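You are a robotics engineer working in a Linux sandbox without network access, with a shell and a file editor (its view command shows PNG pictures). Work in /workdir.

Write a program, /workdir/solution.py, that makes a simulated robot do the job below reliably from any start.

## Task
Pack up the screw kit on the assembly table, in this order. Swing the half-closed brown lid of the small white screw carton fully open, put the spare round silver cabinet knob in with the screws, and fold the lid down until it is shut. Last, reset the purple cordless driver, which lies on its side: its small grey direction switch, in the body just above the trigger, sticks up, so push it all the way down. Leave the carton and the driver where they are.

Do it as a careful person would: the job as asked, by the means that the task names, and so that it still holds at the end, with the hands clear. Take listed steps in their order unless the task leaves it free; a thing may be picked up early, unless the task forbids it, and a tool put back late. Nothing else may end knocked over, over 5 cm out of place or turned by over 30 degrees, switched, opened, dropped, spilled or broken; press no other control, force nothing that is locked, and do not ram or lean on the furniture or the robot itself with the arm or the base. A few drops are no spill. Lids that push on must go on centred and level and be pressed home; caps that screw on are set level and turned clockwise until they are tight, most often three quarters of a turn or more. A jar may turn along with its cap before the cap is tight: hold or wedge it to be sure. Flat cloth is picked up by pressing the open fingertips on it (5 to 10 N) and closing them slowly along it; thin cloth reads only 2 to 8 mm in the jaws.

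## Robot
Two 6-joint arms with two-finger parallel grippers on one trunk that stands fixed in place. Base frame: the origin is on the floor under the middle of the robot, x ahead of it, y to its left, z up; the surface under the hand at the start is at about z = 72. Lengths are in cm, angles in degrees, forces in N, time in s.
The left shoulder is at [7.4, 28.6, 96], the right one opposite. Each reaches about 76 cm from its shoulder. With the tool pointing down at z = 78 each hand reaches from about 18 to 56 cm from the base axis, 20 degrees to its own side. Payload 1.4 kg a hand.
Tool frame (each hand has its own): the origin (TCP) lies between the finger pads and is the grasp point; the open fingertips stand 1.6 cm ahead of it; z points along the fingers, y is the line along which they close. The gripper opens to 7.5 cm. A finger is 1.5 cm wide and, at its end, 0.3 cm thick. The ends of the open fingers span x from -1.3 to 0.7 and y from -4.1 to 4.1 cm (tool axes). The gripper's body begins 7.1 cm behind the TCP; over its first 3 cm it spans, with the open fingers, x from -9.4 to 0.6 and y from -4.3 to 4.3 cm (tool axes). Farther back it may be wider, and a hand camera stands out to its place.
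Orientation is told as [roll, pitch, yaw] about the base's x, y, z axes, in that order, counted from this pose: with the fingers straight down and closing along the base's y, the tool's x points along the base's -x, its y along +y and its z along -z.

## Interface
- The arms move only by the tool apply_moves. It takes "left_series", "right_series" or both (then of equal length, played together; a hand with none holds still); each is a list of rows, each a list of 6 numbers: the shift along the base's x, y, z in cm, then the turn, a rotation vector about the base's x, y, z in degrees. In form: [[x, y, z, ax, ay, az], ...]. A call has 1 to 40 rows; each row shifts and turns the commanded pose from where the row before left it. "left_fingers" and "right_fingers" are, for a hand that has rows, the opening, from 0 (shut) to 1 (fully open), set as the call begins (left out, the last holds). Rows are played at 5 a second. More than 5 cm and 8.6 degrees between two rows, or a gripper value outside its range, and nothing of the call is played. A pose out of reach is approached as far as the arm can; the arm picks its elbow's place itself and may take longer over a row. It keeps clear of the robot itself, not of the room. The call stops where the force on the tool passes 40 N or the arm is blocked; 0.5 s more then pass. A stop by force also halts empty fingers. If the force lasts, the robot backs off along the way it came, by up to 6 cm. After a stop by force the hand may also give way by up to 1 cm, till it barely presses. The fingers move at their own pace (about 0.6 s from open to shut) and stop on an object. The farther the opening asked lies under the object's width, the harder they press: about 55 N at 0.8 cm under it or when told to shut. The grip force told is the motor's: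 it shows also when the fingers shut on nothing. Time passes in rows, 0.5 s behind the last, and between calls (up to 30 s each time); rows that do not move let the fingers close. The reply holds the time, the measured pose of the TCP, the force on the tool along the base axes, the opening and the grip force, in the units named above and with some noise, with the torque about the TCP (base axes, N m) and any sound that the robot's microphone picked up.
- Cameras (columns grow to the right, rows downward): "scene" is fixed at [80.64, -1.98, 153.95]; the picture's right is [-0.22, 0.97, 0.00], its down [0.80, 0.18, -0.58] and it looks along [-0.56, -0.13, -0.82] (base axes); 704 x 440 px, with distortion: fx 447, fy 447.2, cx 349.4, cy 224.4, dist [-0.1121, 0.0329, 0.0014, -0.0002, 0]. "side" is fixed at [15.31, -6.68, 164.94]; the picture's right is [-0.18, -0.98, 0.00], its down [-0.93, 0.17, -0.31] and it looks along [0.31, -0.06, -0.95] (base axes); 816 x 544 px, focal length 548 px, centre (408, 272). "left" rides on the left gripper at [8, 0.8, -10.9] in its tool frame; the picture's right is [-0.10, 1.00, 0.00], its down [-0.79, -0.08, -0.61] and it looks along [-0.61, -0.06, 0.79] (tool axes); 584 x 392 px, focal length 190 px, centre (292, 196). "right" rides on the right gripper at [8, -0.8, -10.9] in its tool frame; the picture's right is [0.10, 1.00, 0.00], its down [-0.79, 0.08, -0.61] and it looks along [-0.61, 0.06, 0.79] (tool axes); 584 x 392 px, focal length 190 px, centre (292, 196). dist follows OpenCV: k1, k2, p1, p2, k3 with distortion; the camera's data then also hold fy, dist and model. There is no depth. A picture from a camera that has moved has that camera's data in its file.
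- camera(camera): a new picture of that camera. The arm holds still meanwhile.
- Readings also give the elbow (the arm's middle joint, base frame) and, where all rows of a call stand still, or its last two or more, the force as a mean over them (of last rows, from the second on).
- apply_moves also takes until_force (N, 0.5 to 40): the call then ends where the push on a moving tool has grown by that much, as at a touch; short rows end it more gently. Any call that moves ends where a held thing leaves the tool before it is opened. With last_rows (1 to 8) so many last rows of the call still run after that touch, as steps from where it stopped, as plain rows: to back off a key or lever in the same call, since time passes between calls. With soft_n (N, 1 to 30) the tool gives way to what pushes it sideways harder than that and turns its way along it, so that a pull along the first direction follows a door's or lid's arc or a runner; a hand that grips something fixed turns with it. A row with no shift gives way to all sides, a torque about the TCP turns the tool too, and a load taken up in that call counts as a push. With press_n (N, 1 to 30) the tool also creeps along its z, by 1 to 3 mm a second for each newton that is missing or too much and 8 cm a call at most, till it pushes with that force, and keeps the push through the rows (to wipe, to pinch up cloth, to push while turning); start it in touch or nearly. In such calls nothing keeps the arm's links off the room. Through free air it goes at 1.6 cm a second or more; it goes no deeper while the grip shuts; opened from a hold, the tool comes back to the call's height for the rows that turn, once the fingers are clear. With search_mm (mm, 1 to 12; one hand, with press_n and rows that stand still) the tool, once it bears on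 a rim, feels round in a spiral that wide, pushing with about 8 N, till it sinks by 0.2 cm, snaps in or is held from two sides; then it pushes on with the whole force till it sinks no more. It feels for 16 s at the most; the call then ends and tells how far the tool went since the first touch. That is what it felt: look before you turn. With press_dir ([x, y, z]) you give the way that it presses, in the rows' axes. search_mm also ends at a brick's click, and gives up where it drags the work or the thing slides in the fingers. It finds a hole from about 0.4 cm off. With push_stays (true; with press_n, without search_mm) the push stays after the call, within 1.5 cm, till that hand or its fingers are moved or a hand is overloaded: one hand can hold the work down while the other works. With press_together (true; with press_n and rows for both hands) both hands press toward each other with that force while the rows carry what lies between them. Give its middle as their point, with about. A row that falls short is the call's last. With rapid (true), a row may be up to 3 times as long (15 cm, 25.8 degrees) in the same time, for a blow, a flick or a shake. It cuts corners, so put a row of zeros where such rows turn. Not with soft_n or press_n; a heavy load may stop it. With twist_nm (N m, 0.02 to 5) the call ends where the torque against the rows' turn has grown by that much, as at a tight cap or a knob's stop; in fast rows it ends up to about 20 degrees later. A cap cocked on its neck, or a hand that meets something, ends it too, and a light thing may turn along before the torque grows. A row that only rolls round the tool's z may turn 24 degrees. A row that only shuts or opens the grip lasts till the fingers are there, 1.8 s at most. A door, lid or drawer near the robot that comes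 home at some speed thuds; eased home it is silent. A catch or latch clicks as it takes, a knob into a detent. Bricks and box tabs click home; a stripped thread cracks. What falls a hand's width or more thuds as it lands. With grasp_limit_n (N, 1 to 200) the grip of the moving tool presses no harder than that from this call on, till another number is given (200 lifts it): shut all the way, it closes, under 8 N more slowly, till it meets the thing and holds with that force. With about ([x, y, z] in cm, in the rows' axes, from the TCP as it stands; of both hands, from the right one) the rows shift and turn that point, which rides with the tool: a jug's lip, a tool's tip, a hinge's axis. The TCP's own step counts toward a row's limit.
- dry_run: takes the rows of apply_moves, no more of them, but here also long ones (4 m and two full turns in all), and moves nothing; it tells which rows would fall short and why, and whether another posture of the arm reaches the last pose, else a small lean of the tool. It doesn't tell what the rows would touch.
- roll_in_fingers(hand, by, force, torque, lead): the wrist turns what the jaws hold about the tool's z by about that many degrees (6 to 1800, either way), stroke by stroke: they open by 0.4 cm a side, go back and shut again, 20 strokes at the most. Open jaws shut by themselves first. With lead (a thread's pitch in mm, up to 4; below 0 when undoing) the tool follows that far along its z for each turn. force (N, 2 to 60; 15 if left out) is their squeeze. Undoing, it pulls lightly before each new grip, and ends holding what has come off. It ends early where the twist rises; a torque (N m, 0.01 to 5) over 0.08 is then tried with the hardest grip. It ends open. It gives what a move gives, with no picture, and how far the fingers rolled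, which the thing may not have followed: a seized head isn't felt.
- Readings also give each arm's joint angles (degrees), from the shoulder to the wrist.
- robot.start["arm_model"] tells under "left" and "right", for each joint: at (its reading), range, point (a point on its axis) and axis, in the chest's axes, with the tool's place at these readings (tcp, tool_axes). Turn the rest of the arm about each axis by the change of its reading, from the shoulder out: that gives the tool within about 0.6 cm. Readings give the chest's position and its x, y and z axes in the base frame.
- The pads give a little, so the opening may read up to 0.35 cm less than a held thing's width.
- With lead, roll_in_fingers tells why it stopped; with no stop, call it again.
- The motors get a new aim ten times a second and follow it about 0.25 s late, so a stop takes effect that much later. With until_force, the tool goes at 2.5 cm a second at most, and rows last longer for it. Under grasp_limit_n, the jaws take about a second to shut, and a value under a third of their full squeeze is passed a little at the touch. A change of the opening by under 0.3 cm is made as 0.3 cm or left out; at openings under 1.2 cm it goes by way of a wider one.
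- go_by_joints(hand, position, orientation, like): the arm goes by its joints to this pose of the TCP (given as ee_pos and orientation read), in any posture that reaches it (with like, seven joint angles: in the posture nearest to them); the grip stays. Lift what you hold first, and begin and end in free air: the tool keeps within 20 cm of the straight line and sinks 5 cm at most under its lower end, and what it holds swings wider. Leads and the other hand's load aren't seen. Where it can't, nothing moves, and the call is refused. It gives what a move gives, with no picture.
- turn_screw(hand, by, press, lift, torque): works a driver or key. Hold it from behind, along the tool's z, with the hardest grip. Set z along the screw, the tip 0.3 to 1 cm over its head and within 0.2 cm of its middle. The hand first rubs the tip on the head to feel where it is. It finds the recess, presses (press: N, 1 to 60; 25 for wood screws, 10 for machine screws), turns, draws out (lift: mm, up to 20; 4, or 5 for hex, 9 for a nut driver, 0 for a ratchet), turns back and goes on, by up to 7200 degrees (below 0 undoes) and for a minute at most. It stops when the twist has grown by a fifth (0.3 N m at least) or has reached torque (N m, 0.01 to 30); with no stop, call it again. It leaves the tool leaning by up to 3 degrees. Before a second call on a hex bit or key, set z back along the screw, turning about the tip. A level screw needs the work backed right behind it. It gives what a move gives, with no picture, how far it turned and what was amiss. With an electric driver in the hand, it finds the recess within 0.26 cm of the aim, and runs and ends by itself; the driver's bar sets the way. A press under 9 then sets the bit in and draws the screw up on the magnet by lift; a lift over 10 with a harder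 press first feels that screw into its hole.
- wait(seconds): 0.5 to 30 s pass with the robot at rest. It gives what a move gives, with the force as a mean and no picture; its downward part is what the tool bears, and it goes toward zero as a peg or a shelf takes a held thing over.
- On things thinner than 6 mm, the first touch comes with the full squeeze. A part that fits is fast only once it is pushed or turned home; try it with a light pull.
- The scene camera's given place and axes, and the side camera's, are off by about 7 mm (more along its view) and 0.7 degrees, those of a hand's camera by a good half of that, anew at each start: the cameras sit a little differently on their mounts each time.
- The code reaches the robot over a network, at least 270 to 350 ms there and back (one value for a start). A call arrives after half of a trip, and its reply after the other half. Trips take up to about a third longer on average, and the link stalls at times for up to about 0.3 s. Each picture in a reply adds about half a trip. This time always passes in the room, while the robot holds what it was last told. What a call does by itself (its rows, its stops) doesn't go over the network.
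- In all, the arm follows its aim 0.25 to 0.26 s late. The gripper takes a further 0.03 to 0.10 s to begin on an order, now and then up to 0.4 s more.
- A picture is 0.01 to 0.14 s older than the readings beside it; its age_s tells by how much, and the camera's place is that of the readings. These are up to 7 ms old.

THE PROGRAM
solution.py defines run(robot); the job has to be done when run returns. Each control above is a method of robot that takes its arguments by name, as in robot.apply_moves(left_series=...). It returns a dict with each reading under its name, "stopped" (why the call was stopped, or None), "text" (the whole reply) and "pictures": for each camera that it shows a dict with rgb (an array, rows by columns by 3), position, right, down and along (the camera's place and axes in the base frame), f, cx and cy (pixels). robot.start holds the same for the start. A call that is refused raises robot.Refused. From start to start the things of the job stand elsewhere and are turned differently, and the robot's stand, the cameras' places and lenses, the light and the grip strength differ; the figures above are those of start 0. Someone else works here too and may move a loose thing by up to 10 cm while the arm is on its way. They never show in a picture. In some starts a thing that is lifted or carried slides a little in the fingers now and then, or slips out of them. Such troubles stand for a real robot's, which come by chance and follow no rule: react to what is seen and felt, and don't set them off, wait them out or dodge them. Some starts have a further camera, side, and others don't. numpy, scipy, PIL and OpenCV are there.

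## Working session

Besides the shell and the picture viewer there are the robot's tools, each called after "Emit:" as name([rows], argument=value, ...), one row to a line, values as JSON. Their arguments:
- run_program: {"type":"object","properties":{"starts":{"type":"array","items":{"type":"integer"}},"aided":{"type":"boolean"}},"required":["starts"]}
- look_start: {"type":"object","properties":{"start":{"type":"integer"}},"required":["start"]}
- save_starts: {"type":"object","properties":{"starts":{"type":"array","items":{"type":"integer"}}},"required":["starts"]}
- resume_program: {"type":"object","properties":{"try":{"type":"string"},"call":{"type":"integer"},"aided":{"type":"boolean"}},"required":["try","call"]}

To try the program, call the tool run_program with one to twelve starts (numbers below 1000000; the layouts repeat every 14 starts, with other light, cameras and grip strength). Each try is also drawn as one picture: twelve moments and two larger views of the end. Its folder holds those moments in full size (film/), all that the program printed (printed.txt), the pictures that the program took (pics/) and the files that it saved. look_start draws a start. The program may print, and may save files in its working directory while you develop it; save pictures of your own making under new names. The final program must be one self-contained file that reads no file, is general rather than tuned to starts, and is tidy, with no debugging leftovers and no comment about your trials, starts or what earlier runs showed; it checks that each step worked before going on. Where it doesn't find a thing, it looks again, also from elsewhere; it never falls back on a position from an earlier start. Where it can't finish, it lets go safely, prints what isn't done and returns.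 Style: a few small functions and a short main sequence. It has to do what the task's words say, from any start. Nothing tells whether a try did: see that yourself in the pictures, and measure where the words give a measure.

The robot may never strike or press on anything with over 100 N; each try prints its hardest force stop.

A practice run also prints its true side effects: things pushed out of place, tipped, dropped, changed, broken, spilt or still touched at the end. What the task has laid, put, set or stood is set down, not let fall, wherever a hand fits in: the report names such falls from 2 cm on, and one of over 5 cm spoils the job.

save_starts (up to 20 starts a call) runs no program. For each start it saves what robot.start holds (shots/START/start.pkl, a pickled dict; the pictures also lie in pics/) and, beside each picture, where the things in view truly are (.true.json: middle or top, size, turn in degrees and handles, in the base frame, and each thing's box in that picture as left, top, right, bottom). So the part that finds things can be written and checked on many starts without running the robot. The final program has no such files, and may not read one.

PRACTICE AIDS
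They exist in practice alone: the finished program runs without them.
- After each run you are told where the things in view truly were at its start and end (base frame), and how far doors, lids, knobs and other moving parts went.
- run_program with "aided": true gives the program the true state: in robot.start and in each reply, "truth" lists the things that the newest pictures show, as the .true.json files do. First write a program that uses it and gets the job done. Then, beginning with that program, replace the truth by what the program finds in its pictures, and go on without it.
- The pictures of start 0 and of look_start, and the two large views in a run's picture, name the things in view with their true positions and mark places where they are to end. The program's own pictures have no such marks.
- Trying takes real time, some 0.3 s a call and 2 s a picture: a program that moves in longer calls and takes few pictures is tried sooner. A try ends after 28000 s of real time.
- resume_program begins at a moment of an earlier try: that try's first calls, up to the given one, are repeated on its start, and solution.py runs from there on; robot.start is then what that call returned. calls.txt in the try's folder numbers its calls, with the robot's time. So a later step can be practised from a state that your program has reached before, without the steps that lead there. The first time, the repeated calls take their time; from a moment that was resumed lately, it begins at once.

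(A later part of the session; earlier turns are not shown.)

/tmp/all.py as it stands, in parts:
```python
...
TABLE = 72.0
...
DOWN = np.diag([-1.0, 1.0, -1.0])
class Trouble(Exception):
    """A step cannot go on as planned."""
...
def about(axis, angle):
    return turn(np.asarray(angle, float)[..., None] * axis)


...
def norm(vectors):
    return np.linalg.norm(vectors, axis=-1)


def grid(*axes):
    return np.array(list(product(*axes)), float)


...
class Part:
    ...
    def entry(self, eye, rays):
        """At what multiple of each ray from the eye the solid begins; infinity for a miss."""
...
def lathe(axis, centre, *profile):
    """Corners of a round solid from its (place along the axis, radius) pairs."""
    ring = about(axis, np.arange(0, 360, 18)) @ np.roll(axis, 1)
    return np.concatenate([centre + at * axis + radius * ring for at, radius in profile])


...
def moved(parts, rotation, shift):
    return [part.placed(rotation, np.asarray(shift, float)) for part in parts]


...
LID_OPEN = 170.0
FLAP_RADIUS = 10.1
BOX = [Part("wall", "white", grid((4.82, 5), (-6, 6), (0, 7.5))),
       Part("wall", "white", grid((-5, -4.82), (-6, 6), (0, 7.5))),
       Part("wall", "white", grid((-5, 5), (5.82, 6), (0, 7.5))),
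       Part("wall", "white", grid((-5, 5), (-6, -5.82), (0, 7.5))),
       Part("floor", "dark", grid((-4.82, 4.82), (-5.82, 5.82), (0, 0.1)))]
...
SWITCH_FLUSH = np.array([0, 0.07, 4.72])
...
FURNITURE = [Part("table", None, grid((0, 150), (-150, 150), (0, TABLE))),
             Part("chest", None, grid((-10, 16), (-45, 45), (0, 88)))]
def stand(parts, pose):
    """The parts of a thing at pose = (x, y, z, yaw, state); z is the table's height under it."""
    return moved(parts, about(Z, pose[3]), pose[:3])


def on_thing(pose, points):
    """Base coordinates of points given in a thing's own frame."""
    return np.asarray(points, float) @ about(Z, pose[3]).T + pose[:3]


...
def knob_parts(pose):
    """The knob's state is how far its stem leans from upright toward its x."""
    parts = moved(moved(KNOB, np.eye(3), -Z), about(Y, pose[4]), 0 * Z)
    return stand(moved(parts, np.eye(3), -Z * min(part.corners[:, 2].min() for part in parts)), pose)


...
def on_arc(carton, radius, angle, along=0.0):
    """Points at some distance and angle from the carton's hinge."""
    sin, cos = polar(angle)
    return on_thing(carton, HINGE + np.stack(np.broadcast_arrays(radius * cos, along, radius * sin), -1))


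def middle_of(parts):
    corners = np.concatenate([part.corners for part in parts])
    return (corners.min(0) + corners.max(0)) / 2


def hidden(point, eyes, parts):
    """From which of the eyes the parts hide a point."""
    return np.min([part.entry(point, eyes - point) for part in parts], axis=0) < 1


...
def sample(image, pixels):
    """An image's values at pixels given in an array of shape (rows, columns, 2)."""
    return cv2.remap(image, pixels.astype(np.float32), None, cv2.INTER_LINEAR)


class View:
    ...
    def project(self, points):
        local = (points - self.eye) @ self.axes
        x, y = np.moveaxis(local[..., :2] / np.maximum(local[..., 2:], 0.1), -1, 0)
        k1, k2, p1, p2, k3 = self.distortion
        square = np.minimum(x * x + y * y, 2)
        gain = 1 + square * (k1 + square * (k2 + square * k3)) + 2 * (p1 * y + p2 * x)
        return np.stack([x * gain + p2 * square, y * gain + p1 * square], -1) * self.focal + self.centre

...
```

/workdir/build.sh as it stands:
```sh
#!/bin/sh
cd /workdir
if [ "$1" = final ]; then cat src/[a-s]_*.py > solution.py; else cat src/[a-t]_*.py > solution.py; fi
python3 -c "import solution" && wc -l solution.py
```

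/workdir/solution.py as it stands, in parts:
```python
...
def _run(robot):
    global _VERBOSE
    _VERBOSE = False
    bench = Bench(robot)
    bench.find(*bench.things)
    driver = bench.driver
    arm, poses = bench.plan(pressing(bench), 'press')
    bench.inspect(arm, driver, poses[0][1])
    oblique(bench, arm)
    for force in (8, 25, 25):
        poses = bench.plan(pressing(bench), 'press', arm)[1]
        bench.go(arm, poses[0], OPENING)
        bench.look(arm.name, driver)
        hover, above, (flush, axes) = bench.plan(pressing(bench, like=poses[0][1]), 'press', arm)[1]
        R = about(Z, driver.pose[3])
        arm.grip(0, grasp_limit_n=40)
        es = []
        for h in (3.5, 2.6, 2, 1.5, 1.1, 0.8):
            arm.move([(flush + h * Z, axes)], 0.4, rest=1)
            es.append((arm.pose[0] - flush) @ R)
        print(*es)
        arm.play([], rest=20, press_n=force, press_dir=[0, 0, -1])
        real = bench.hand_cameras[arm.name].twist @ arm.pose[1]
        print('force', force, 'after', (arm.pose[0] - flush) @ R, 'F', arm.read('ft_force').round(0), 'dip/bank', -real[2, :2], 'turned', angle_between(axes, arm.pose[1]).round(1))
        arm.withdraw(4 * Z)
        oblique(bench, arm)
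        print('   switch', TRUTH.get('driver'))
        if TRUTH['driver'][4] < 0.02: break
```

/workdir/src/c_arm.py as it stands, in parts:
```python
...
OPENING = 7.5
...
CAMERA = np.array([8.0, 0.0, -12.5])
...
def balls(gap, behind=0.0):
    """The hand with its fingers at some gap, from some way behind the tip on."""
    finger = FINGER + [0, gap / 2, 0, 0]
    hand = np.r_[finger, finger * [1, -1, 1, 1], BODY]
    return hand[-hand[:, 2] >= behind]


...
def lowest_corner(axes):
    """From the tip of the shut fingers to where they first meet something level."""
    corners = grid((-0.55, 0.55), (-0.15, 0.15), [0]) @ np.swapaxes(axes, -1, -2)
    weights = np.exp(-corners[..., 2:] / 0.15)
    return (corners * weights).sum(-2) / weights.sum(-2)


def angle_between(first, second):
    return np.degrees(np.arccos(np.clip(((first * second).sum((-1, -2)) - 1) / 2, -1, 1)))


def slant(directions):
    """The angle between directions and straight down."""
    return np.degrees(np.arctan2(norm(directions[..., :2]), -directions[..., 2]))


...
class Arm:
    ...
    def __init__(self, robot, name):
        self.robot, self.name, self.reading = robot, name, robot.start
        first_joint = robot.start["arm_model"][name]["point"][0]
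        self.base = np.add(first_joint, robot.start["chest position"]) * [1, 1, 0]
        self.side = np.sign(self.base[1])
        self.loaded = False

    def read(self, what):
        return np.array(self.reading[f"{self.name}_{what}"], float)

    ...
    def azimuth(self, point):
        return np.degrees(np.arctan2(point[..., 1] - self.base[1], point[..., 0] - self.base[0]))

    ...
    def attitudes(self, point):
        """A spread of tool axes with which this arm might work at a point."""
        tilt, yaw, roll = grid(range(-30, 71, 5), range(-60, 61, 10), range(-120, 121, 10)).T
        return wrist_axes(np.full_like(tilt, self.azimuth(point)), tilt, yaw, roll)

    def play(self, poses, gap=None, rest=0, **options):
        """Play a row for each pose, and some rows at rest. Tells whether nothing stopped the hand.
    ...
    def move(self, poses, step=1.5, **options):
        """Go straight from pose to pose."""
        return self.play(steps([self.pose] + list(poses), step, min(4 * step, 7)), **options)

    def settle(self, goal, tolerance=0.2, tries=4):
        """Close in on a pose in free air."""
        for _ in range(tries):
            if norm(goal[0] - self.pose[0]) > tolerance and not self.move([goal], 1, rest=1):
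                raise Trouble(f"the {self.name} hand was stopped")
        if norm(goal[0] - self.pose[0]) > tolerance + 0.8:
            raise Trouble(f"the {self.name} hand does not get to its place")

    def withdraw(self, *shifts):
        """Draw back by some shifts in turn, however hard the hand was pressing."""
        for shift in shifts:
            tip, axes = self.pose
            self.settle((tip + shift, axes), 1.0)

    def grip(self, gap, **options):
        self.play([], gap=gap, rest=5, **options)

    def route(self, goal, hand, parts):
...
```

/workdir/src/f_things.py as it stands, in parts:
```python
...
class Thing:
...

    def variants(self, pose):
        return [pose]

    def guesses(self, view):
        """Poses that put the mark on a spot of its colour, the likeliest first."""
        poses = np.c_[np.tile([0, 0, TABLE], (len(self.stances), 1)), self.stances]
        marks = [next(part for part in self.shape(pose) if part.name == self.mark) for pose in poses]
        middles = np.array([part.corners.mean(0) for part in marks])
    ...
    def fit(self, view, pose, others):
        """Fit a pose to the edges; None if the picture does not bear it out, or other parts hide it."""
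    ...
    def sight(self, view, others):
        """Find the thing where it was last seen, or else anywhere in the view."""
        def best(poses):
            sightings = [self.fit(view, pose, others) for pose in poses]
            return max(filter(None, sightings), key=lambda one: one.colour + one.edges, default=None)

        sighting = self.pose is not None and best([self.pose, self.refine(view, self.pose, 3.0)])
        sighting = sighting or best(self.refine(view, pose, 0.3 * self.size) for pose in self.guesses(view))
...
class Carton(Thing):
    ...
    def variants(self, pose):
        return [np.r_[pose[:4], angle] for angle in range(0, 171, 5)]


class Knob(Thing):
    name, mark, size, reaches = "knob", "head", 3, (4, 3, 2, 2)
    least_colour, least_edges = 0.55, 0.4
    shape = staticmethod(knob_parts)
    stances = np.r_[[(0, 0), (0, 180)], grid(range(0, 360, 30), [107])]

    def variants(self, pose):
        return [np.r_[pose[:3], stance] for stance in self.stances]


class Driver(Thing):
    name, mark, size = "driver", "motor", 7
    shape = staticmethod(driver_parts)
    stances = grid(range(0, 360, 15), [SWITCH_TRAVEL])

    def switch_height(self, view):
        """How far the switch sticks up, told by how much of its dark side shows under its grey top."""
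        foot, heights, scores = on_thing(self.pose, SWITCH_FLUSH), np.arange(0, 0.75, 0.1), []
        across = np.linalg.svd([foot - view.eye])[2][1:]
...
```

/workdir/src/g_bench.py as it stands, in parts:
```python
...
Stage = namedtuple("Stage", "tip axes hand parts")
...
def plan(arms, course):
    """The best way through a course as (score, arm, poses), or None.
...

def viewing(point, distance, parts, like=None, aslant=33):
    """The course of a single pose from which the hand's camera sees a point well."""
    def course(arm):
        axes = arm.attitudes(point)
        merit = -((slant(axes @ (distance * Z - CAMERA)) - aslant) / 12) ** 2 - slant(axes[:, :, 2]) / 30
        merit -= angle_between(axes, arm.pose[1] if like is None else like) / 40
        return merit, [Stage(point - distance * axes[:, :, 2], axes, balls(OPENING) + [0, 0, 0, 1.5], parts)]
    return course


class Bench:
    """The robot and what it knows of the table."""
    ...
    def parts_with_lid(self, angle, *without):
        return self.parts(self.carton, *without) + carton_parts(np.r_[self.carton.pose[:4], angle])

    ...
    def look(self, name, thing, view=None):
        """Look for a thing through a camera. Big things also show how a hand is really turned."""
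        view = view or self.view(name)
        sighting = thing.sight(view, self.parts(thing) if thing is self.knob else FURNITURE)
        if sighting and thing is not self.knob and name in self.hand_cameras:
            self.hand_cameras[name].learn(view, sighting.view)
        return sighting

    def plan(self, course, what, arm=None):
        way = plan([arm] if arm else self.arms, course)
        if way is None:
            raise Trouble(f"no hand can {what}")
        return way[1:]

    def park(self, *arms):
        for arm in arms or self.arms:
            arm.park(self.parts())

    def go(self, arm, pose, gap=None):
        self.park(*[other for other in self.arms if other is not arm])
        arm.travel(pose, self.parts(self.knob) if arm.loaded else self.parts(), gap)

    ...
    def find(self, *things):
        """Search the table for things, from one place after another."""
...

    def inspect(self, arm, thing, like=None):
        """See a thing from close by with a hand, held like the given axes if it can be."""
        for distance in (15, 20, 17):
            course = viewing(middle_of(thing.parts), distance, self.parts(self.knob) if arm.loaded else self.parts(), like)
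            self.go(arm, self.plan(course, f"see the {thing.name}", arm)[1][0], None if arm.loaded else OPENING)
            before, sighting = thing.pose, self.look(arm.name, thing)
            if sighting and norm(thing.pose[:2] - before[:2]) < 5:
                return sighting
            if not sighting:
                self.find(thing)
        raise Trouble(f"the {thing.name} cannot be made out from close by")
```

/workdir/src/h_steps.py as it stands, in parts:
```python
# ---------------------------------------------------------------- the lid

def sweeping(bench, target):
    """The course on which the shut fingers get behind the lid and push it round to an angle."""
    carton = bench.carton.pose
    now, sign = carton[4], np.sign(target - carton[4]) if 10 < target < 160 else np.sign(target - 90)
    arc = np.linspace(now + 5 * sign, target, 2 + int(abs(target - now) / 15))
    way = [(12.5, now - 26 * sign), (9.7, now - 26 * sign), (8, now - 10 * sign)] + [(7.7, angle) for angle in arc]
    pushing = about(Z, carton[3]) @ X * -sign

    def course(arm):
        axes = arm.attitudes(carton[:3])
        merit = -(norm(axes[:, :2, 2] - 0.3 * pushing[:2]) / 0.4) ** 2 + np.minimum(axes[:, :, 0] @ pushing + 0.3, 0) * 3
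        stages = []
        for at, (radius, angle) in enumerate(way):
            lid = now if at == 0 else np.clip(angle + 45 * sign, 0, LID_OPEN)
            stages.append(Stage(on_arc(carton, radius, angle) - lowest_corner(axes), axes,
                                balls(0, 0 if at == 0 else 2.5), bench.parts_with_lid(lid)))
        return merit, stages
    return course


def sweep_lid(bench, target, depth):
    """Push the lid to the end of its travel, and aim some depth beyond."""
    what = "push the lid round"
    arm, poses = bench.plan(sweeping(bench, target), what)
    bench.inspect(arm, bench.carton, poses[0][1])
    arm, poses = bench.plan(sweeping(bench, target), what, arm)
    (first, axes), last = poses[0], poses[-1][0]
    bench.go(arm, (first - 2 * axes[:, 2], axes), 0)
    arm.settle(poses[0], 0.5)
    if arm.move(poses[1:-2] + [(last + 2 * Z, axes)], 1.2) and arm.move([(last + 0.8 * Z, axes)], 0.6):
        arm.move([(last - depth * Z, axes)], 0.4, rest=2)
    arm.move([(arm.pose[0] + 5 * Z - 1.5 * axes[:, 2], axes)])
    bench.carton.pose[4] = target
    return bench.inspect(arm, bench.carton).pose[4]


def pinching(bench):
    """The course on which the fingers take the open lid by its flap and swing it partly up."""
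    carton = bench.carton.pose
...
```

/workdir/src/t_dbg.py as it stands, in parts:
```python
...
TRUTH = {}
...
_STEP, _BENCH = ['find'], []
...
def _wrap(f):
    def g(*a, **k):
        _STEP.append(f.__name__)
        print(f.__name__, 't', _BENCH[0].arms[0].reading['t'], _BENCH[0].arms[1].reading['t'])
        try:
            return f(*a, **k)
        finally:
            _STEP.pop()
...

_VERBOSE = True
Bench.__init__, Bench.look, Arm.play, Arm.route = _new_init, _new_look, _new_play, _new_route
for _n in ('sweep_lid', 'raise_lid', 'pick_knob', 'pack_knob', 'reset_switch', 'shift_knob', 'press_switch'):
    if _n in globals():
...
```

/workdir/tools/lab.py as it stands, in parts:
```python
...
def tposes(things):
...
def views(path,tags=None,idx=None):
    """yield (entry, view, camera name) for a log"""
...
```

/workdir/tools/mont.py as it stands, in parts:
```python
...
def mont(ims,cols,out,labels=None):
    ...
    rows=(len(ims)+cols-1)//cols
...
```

```bash
cd /workdir && python3 - <<'E'
p='src/c_arm.py';s=open(p).read()
s=s.replace('''        self.loaded = False
''','''        self.held = None  # The middle of what the fingers hold, in tool axes from the tip.

    @property
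    def loaded(self):
        return self.held is not None
''')
s=s.replace('''    def grip(self, gap, **options):
        self.play([], gap=gap, rest=5, **options)
''','''    def bear_down(self, goal, force):
        """Sink in short steps, keeping over the goal, until the hand bears there with some force."""
        tip, axes = goal
        for _ in range(24):
            height = self.pose[0][2]
            borne = height < tip[2] + 1.6 and self.read("ft_force")[2] > force
            if borne or height < tip[2] - 1.5 or not self.move([(np.r_[tip[:2], height - 0.8], axes)], 0.4, rest=1):
                return

    def grip(self, gap, force=40):
        self.play([], gap=gap, rest=5, grasp_limit_n=force)
''')
open(p,'w').write(s)

p='src/f_things.py';s=open(p).read()
s=s.replace('''    def variants(self, pose):
        return [pose]
''','''    def variants(self, pose):
        return [pose]

    def telling(self, eyes):
        """The merit of each place of a camera for making out the thing's state."""
        return 0.0
''',1)
s=s.replace('''            sightings = [self.fit(view, pose, others) for pose in poses]
            return max(filter(None, sightings), key=lambda one: one.colour + one.edges, default=None)
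''','''            sightings = [self.fit(view, pose, others) for pose in poses]
            return max(filter(None, sightings), default=None,
                       key=lambda one: one.colour + one.edges + 0.08 * (one is sightings[0]))
''')
s=s.replace('''        return [np.r_[pose[:4], angle] for angle in range(0, 171, 5)]
''','''        return [np.r_[pose[:4], angle] for angle in range(0, 171, 5)]

    def telling(self, eyes):
        edge, further = on_arc(self.pose, FLAP_RADIUS, self.pose[4] + np.array([0, 1]))
        return 8 * norm(np.cross(edge - eyes, further - edge)) / norm(edge - eyes) / norm(further - edge)

    def contents(self, view):
        """The middle and the radius of the widest grey patch that the view shows on the brown floor."""
        places = on_thing(self.pose, grid(np.arange(-4.6, 4.7, 0.2), np.arange(-5.6, 5.7, 0.2), [0.3])).reshape(47, 57, 3)
        pixels = view.project(places)
        walls = moved(self.parts[:4] + self.parts[5:], np.eye(3), 0 * Z)
        covered = np.min([part.entry(view.eye, places - view.eye) for part in walls], axis=0) < 1
        shown = ~ndimage.binary_dilation(covered, iterations=2) & (sample(view.free, pixels) > 0.99)
        warmth = sample(cv2.GaussianBlur(view.shades[..., 1], (0, 0), 0.8), pixels)
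        if shown.mean() < 0.3:
            return None, 0.0
        grey = shown & (warmth < np.percentile(warmth[shown], 85) - 0.3)
        radii = 0.2 * ndimage.distance_transform_edt(np.pad(grey, 1))[1:-1, 1:-1]
        self.dbg = (warmth, shown, grey)
        return places.reshape(-1, 3)[radii.argmax()], radii.max()
''')
open(p,'w').write(s)

p='src/g_bench.py';s=open(p).read()
s=s.replace('''def viewing(point, distance, parts, like=None, aslant=33):
    """The course of a single pose from which the hand's camera sees a point well."""
    def course(arm):
        axes = arm.attitudes(point)
        merit = -((slant(axes @ (distance * Z - CAMERA)) - aslant) / 12) ** 2 - slant(axes[:, :, 2]) / 30
        merit -= angle_between(axes, arm.pose[1] if like is None else like) / 40
        return merit, [Stage(point - distance * axes[:, :, 2], axes, balls(OPENING) + [0, 0, 0, 1.5], parts)]
    return course
''','''def viewing(point, distance, parts, like=None, telling=lambda eyes: 0.0):
    """The course of a single pose from which the hand's camera sees a point well."""
    def course(arm):
        axes = arm.attitudes(point)
        tips = point - distance * axes[:, :, 2]
        eyes = tips + axes @ CAMERA
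        merit = telling(eyes) - ((slant(point - eyes) - 33) / 12) ** 2 - slant(axes[:, :, 2]) / 30
        merit -= angle_between(axes, arm.pose[1] if like is None else like) / 40
        return merit, [Stage(tips, axes, balls(OPENING) + [0, 0, 0, 1.5], parts)]
    return course
''')
a=s.index('    def inspect(self')
s=s[:a]+'''    def inspect(self, arm, thing, like=None, telling=lambda eyes: 0.0):
        """See a thing from close by with a hand, held like the given axes if it can be."""
        for distance in (15, 20, 17):
            course = viewing(middle_of(thing.parts), distance, self.parts(self.knob) if arm.loaded else self.parts(), like, telling)
            self.go(arm, self.plan(course, f"see the {thing.name}", arm)[1][0], None if arm.loaded else OPENING)
            before, sighting = thing.pose, self.look(arm.name, thing)
            if sighting and norm(thing.pose[:2] - before[:2]) < 5:
                return sighting
            if not sighting:
                self.find(thing)
        raise Trouble(f"the {thing.name} cannot be made out from close by")

    def lid_angle(self, arm, expected):
        """See how far the lid is open, from where its angle shows best."""
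        self.carton.pose[4] = expected
        return self.inspect(arm, self.carton, telling=self.carton.telling).pose[4]
'''
open(p,'w').write(s)

open('src/h_steps.py','w').write('''

# ---------------------------------------------------------------- the lid

def sweeping(bench, target):
    """The course on which the shut fingers get behind the lid and push it round to an angle."""
    carton = bench.carton.pose
    now, sign = carton[4], 1 if target == LID_OPEN else -1
    arc = np.linspace(now + 5 * sign, target, 2 + int(abs(target - now) / 15))
    way = [(12.5, now - 26 * sign), (9.7, now - 26 * sign), (8, now - 10 * sign)] + [(7.7, angle) for angle in arc]
    pushing = about(Z, carton[3]) @ X * -sign

    def course(arm):
        axes = arm.attitudes(carton[:3])
        merit = -(norm(axes[:, :2, 2] - 0.3 * pushing[:2]) / 0.4) ** 2 + np.minimum(axes[:, :, 0] @ pushing + 0.3, 0) * 3
        stages = []
        for at, (radius, angle) in enumerate(way):
            lid = now if at == 0 else np.clip(angle + 45 * sign, 0, LID_OPEN)
            stages.append(Stage(on_arc(carton, radius, angle) - lowest_corner(axes), axes,
                                balls(0, 0 if at == 0 else 2.5), bench.parts_with_lid(lid)))
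        return merit, stages
    return course


def sweep_lid(bench, target, depth=0.0):
    """Push the lid round to an angle, aiming some depth lower at the end. Returns its angle as seen."""
    what = "push the lid round"
    arm, poses = bench.plan(sweeping(bench, target), what)
    bench.inspect(arm, bench.carton, poses[0][1])
    arm, poses = bench.plan(sweeping(bench, target), what, arm)
    (first, axes), last = poses[0], poses[-1][0]
    bench.go(arm, (first - 2 * axes[:, 2], axes), 0)
    arm.settle(poses[0], 0.5)
    if arm.move(poses[1:-2] + [(last + 2 * Z, axes)], 1.2) and arm.move([(last + 0.8 * Z, axes)], 0.6):
        arm.move([(last - depth * Z, axes)], 0.4, rest=2)
    arm.withdraw(5 * Z - 1.5 * axes[:, 2])
    return bench.lid_angle(arm, target)


def pinching(bench):
    """The course on which the fingers take the open lid by its flap and swing it partly up."""
    carton = bench.carton.pose
    side, lean, along, end, lag = grid((0, 180), range(-50, 51, 5), (-3, 0, 3), (120, 128, 136, 144), (0, 6, 12)).T
    hinge = about(Z, carton[3]) @ Y

    def pose(share, back=0.0):
        angle = carton[4] + share * (end - carton[4])
        swing = about(hinge, 180 - angle + lag * (1 - 2 * share))
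        upright = about(Z, carton[3] + 90) @ about(Y, lean) @ about(Z, side) @ DOWN
        axes = swing @ upright
        lowest = (swing @ lowest_corner(upright)[..., None])[..., 0]
        return on_arc(carton, FLAP_RADIUS, angle - 4, along) - lowest - back * axes[:, :, 2], axes

    def course(arm):
        around = bench.parts(bench.carton) + stand(BOX, carton)
        stages = [Stage(*pose(0, 3.5), balls(3.5), bench.parts()), Stage(*pose(0), balls(3.5, 2.5), bench.parts())]
        stages += [Stage(*pose(share), balls(0), around) for share in (0.2, 0.4, 0.6, 0.8, 1)]
        merit = -(lean / 35) ** 2 - abs(along) / 10 - ((end - 120) / 16) ** 2 - (lag / 9) ** 2
        return merit, stages + [Stage(*pose(1, 3.5), balls(3), around)]
    return course


def raise_lid(bench):
    """Swing the open lid up far enough for a finger to get behind it."""
    what = "take the lid by its flap"
    arm, poses = bench.plan(pinching(bench), what)
    bench.inspect(arm, bench.carton, poses[0][1])
    arm, poses = bench.plan(pinching(bench), what, arm)
    bench.go(arm, poses[0], 3.5)
    arm.move([((poses[0][0] + poses[1][0]) / 2, poses[1][1])], 1)
    arm.settle(poses[1], 0.3, 2)
    arm.grip(0, 5)
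    arm.move(poses[2:-1], 1)
    arm.grip(3)
    arm.withdraw(poses[-1][0] - poses[-2][0] + Z)
    if bench.lid_angle(arm, 130) > LID_BEHIND:
        raise Trouble("the lid did not come up with the fingers")


def push_lid_home(bench, target):
    """Push the lid to one end of its travel, again and harder until it is there or goes no farther."""
    short = np.inf
    for depth in (0.7, 1.1, 1.5):
        before, short = short, abs(sweep_lid(bench, target, depth) - target)
        if short < 4 or before - 1.5 < short < 9:
            return
    raise Trouble("the lid does not go all the way")


def open_lid(bench):
    """Open the lid, having first moved the knob from where the lid would put it out of reach."""
    if knob_under_lid(bench):
        if bench.carton.pose[4] > LID_BEHIND:
            raise_lid(bench)
        if bench.carton.pose[4] > 80:
            sweep_lid(bench, 55)
        move_knob_aside(bench)
    push_lid_home(bench, LID_OPEN)


def shut_lid(bench):
    if bench.carton.pose[4] > LID_BEHIND:
        raise_lid(bench)
    push_lid_home(bench, 0)


# ---------------------------------------------------------------- the knob

GRASP_GAP = 5.2
LID_BEHIND = 152


def grasping(knob, parts, like=None):
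    """The course on which open fingers come down round the knob: its stem if upright, else its head."""
    lying = 45 < knob[4] < 135
    head, stem = knob_parts(knob)[0].corners.mean(0), about(Z, knob[3]) @ X * lying
    spot = np.r_[head[:2], knob[2] + (0.6 if lying else 1.55)]

    def course(arm):
        axes = arm.attitudes(spot)
        axes = axes[np.abs(axes[:, 2, 1]) < 0.25]
        tips = spot - axes @ [-0.35, 0, -1] * [1, 1, 0] - lowest_corner(axes) * Z
        hover = tips - 5 * axes[:, :, 2]
        eyes = hover + axes @ CAMERA
        merit = -(axes[:, 2, 1] / 0.13) ** 2 - slant(axes[:, :, 2]) / 30 - slant(spot - eyes) / 30
        merit -= 4 * (axes[:, :, 1] @ stem) ** 2
        for point in spot + grid((-1.5, 1.5), (-1.5, 1.5), [0]):
            merit -= hidden(point, eyes, parts)
        if like is not None:
            merit -= angle_between(axes, like) / 10
        hand, things = balls(GRASP_GAP), [part for part in parts if part.name != "table"]
        return merit, [Stage(hover, axes, hand, parts), Stage((hover + tips) / 2, axes, hand, parts),
                       Stage(tips, axes, balls(GRASP_GAP, 2.5), parts), Stage(tips, axes, hand, things)]
    return course


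def knob_under_lid(bench):
    """Whether the knob is much harder to take with the lid open than with it half shut."""
    ways = [plan(bench.arms, grasping(bench.knob.pose, bench.parts_with_lid(angle, bench.knob))) for angle in (LID_OPEN, 45)]
    lid_open, half_shut = [way[0] if way else -99 for way in ways]
    return lid_open < half_shut - 3.5


def check_hold(arm):
    if arm.gap < 0.6:
        arm.held = None
        raise Trouble("the knob is not in the fingers")


def pick_knob(bench):
    """Take the knob off the table. Returns the arm that holds it and the pose in which it took it."""
    knob, arm, like = bench.knob, None, None
    for _ in range(5):
        arm, poses = bench.plan(grasping(knob.pose, bench.parts(knob), like), "take the knob", arm)
        hover, axes = poses[0]
        if like is not None and angle_between(axes, like) < 8 and norm(hover - arm.pose[0]) < 1.8:
            break
        bench.go(arm, poses[0], GRASP_GAP)
        before, like = knob.pose, axes
        if not bench.look(arm.name, knob):
            bench.find(knob)
        if norm(knob.pose[:2] - before[:2]) > 4 or norm(hover - arm.pose[0]) > 4:
            arm, like = None, None
    else:
        raise Trouble("the knob does not stay in its place")
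    arm.settle(poses[1], 0.3, 3)
    arm.settle(poses[2], 0.25, 3)
    arm.grip(0)
    check_hold(arm)
    tip, axes = arm.taken_at = arm.pose
    arm.held = (middle_of(knob.parts) - tip) @ axes
    arm.move([(tip + 1.5 * Z, axes), (hover + Z, axes)], 1)
    check_hold(arm)
    return arm


def set_down(bench, arm, poses):
    """Carry the knob to the first pose, lower it through the others, let go and draw back."""
    bench.go(arm, poses[0])
    arm.settle(poses[0], 0.5, 2)
    for pose in poses[1:]:
        check_hold(arm)
        arm.move([pose], 0.8, rest=1)
    arm.settle(poses[-1], 0.5, 1)
    check_hold(arm)
    tip, axes = arm.pose
    arm.grip(max(arm.gap + 1, 3.6))
    bench.knob.pose = np.r_[(tip + axes @ arm.held)[:2], bench.knob.pose[2:]]
    arm.held = None
    arm.withdraw(poses[0][0] - poses[-1][0] + Z)


def laying(bench, view):
    """The course on which the held knob is set down, as it was taken, on bare table clear of the lid."""
    spots = bench.knob.pose[:3] + grid(range(-16, 17, 2), range(-16, 17, 2), [0])
    around = lathe(Z, 0, (0, 2), (0, 4), (0, 6))
    bare = sample(view.colours["table"], view.project(spots[:, None] + around)).mean(1)
    parts = [part for part in bench.parts(bench.knob) + bench.parts_with_lid(LID_OPEN, bench.knob) if part.name != "table"]
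    room = np.min([part.distance(spots + 6 * Z) for part in parts], axis=0)

    def course(arm):
        tip, axes = arm.taken_at
        swing = about(Z, arm.azimuth(spots) - arm.azimuth(tip))
        tips, axes = spots + swing @ (tip - bench.knob.pose[:3]), swing @ axes
        merit = 6 * bare + np.minimum(room, 7) / 2 - norm(spots - tip) / 10 - np.maximum(norm(spots - arm.base - TABLE * Z) - 55, 0) / 4
        hand = np.r_[balls(GRASP_GAP), [[*arm.held, 3]]]
        return merit, [Stage(tips - back * axes[:, :, 2] + 0.1 * Z, axes, hand, parts) for back in (5, 1.5, 0)]
    return course


def move_knob_aside(bench):
    bench.park()
    view = bench.view("scene")
    arm = pick_knob(bench)
    set_down(bench, arm, bench.plan(laying(bench, view), "set the knob aside", arm)[1])
    if not bench.look(arm.name, bench.knob):
        bench.find(bench.knob)


def placing(bench):
    """The course on which the held knob goes straight down into the carton."""
    carton = bench.carton.pose
    walls = [part for part in bench.parts(bench.knob) if part.name not in ("floor", "table")]

    def course(arm):
        axes, hand = arm.attitudes(carton[:3]), np.r_[balls(4), [[*arm.held, 1.8]]]
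        local = (hand[:, :3] - arm.held) @ np.swapaxes(axes, -1, -2) @ about(Z, carton[3]) + 2.6 * Z
        radii = np.where(local[..., 2] - hand[:, 3] < 8, hand[:, 3], -99)[..., None]
        middle = ((local + radii).max(1) + (local - radii).min(1)) / 2 * [1, 1, 0]
        tips = on_thing(carton, 2.6 * Z - middle) - axes @ arm.held
        merit = -slant(axes[:, :, 2]) / 30 - angle_between(axes, arm.pose[1]) / 90
        return merit, [Stage(tips + up * Z, axes, hand, walls) for up in (9.5, 5, 1.5, 0)]
    return course


def knob_packed(bench):
    """Whether a look into the carton, with one hand or the other, shows the knob."""
    def steep(eyes):
        return -slant(middle_of(bench.carton.parts[:5]) - eyes) / 3
    for arm in sorted(bench.arms, key=lambda arm: norm(arm.pose[0] - bench.carton.pose[:3])):
        if plan([arm], viewing(middle_of(bench.carton.parts), 15, bench.parts())):
            radius = bench.carton.contents(bench.inspect(arm, bench.carton, telling=steep).view)[1]
            print("   contents", radius)
            if radius > 0.95:
                return True
    return False


def pack_knob(bench):
    if bench.knob.pose is None and knob_packed(bench):
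        return
    if bench.knob.pose is None:
        bench.find(bench.knob)
    if bench.carton.pose[4] < LID_BEHIND or knob_under_lid(bench):
        open_lid(bench)
    arm, what = pick_knob(bench), "reach into the carton"
    bench.go(arm, bench.plan(placing(bench), what, arm)[1][0])
    check_hold(arm)
    if not bench.look(arm.name, bench.carton):
        bench.inspect(arm, bench.carton)
    set_down(bench, arm, bench.plan(placing(bench), what, arm)[1])
    bench.knob.pose = None
    if not knob_packed(bench):
        raise Trouble("the knob is not to be seen in the carton")


# ---------------------------------------------------------------- the switch

# Where on the switch each press aims, and how hard it bears.
PRESSES = [((0, 0), 14), ((-0.25, -0.25), 20), ((0.25, 0.1), 20), ((0, -0.5), 26), ((-0.3, 0.3), 26), ((0, 0), 34)]


def pressing(bench, aim, like=None):
    """The course on which the shut fingers come down on the switch, their straight side to the motor."""
    driver, parts = bench.driver.pose, bench.parts()
    spot, to_motor = on_thing(driver, SWITCH_FLUSH + [*aim, 0]), about(Z, driver[3]) @ Y
    beside = [part for part in parts if part.name not in ("switch", "neck", "handle")]

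    def course(arm):
        axes = arm.attitudes(spot)
        real = bench.hand_cameras[arm.name].twist @ axes
        dip, bank = -real[:, 2, 0], -real[:, 2, 1]
        tips = spot - 0.75 * real[:, :, 0] - np.clip(bank, -0.2, 0.2)[:, None] * real[:, :, 1]
        merit = 10 * (real[:, :, 0] @ to_motor - 1) - ((dip - 0.12) / 0.1) ** 2 - (bank / 0.25) ** 2
        if like is not None:
            merit -= angle_between(axes, like) / 10
        return merit, [Stage(tips + 5 * Z, axes, balls(OPENING), parts),
                       Stage(tips + 2 * Z, axes, balls(0, 4), beside), Stage(tips, axes, balls(0, 6), beside)]
    return course


def switch_height(bench, arm):
    """Hover over the switch and see how far it sticks up."""
    for _ in range(3):
        hover = bench.plan(pressing(bench, (0, 0)), "press the switch", arm)[1][0]
        bench.go(arm, hover, OPENING)
        before, sighting = bench.driver.pose, bench.look(arm.name, bench.driver)
        if not sighting:
            bench.inspect(arm, bench.driver)
        elif norm(sighting.pose[:2] - before[:2]) < 2:
            return bench.driver.switch_height(sighting.view)
    raise Trouble("the switch cannot be made out")


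def reset_switch(bench):
    arm, poses = bench.plan(pressing(bench, (0, 0)), "press the switch")
    bench.inspect(arm, bench.driver, poses[0][1])
    switch_height(bench, arm)
    for aim, force in PRESSES:
        flush = bench.plan(pressing(bench, aim, arm.pose[1]), "press the switch", arm)[1][-1]
        arm.grip(0)
        arm.bear_down(flush, force)
        arm.withdraw(2 * Z, 2 * Z)
        if switch_height(bench, arm) < 0.05:
            return
    raise Trouble("the switch does not go all the way down")


# ---------------------------------------------------------------- the job

def let_go(bench):
    """Put back whatever a hand holds, and take both hands out of the way."""
    for arm in bench.arms:
        if arm.pose[0][2] < TABLE + 11:
            arm.move([(arm.pose[0] + min(TABLE + 11 - arm.pose[0][2], 6) * Z, arm.pose[1])])
        if arm.loaded and arm.gap > 0.6:
            tip, axes = arm.taken_at
            set_down(bench, arm, [(tip - back * axes[:, 2], axes) for back in (5, 1.5, 0)])
        elif arm.loaded:
            arm.held = bench.knob.pose = None
    bench.park()


def attempt(bench, step, tries=4):
    """Do a step; after a trouble let go, look at the table anew and begin it again."""
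    for number in range(tries):
        try:
            if number:
                let_go(bench)
                bench.find(bench.carton, bench.driver)
            step(bench)
            return True
        except (Trouble, bench.robot.Refused) as trouble:
            print(f"Trouble: {trouble}.")
    return False


def run(robot):
    bench = Bench(robot)
    to_do = {"find the things": lambda bench: bench.find(*bench.things), "open the lid": open_lid,
             "put the knob in": pack_knob, "shut the lid": shut_lid, "reset the switch": reset_switch}
    for name, step in list(to_do.items()):
        if not attempt(bench, step):
            break
        del to_do[name]
    attempt(bench, let_go, 1)
    print("Not done: " + ", ".join(to_do) + "." if to_do else "All done.")
''')
p='src/h_steps.py';s=open(p).read()
s=s.replace('''    if arm.gap < 0.6:
        arm.held = None
        raise''','''    if arm.gap < 0.6:
        raise''')
open(p,'w').write(s)
p='src/t_dbg.py';s=open(p).read()
s=s.replace("'shift_knob', 'press_switch'","'move_knob_aside', 'knob_packed', 'set_down', 'let_go', 'switch_height'").replace('_VERBOSE = True','_VERBOSE = False')
s=s.replace('''            return f(*a, **k)
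''','''            r = f(*a, **k)
            if f.__name__ == 'switch_height':
                print('   height', r, _BENCH[0].driver.scores, 'true', TRUTH.get('driver', [None] * 5)[4])
            return r
''')
s=s.replace("print(f.__name__, 't', _BENCH[0].arms[0].reading['t'], _BENCH[0].arms[1].reading['t'])","print(f.__name__, max(a.reading['t'] for a in _BENCH[0].arms))")
open(p,'w').write(s)
E
./build.sh && cat > /tmp/in.py <<'E'
import sys;sys.path.insert(0,'/workdir/tools')
from lab import *
ims=[];lab=[]
for path in sys.argv[1:]:
  for e,v,name in views(path):
    T=tposes(e['truth'])
    if 'carton' not in T or not T['carton'][4]>160 or 'known' not in e or name in('scene','side'):continue
    if e['tag'] not in ('knob_packed','sweep_lid','pack_knob','raise_lid'):continue
    c=Carton();c.pose=e['known']['carton'].copy();s=c.sight(v,FURNITURE)
    if not s:continue
    p,r=c.contents(s.view)
    if p is None:continue
    w,sh,g=c.dbg
    im=cv2.applyColorMap((np.clip(w-np.percentile(w[sh],85)+.8,0,1)*255).astype(np.uint8),cv2.COLORMAP_JET)*sh[...,None]
    im=np.vstack([im,np.dstack([g*255]*3).astype(np.uint8)])
    ims.append(cv2.resize(im,None,fx=2.5,fy=2.5,interpolation=cv2.INTER_NEAREST));lab.append(f"{path.split('start')[1][:-8]}:{e['i']}{e['tag'][0]} {r:.1f}")
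print(len(ims))
mont(ims[:32],8,'/workdir/view/a.png',lab)
E
python3 /tmp/in.py runs/008_start0/log.pkl
```

```text
1344 solution.py
4
```

```bash
cd /workdir && python3 - <<'E'
p='src/h_steps.py';s=open(p).read()
s=s.replace('''put it out of reach."""
    if knob_under_lid''','''put it out of reach."""
    if bench.knob.pose is None:
        bench.find(bench.knob)
    if knob_under_lid''')
open(p,'w').write(s)
E
./build.sh
```

```text
1346 solution.py
```

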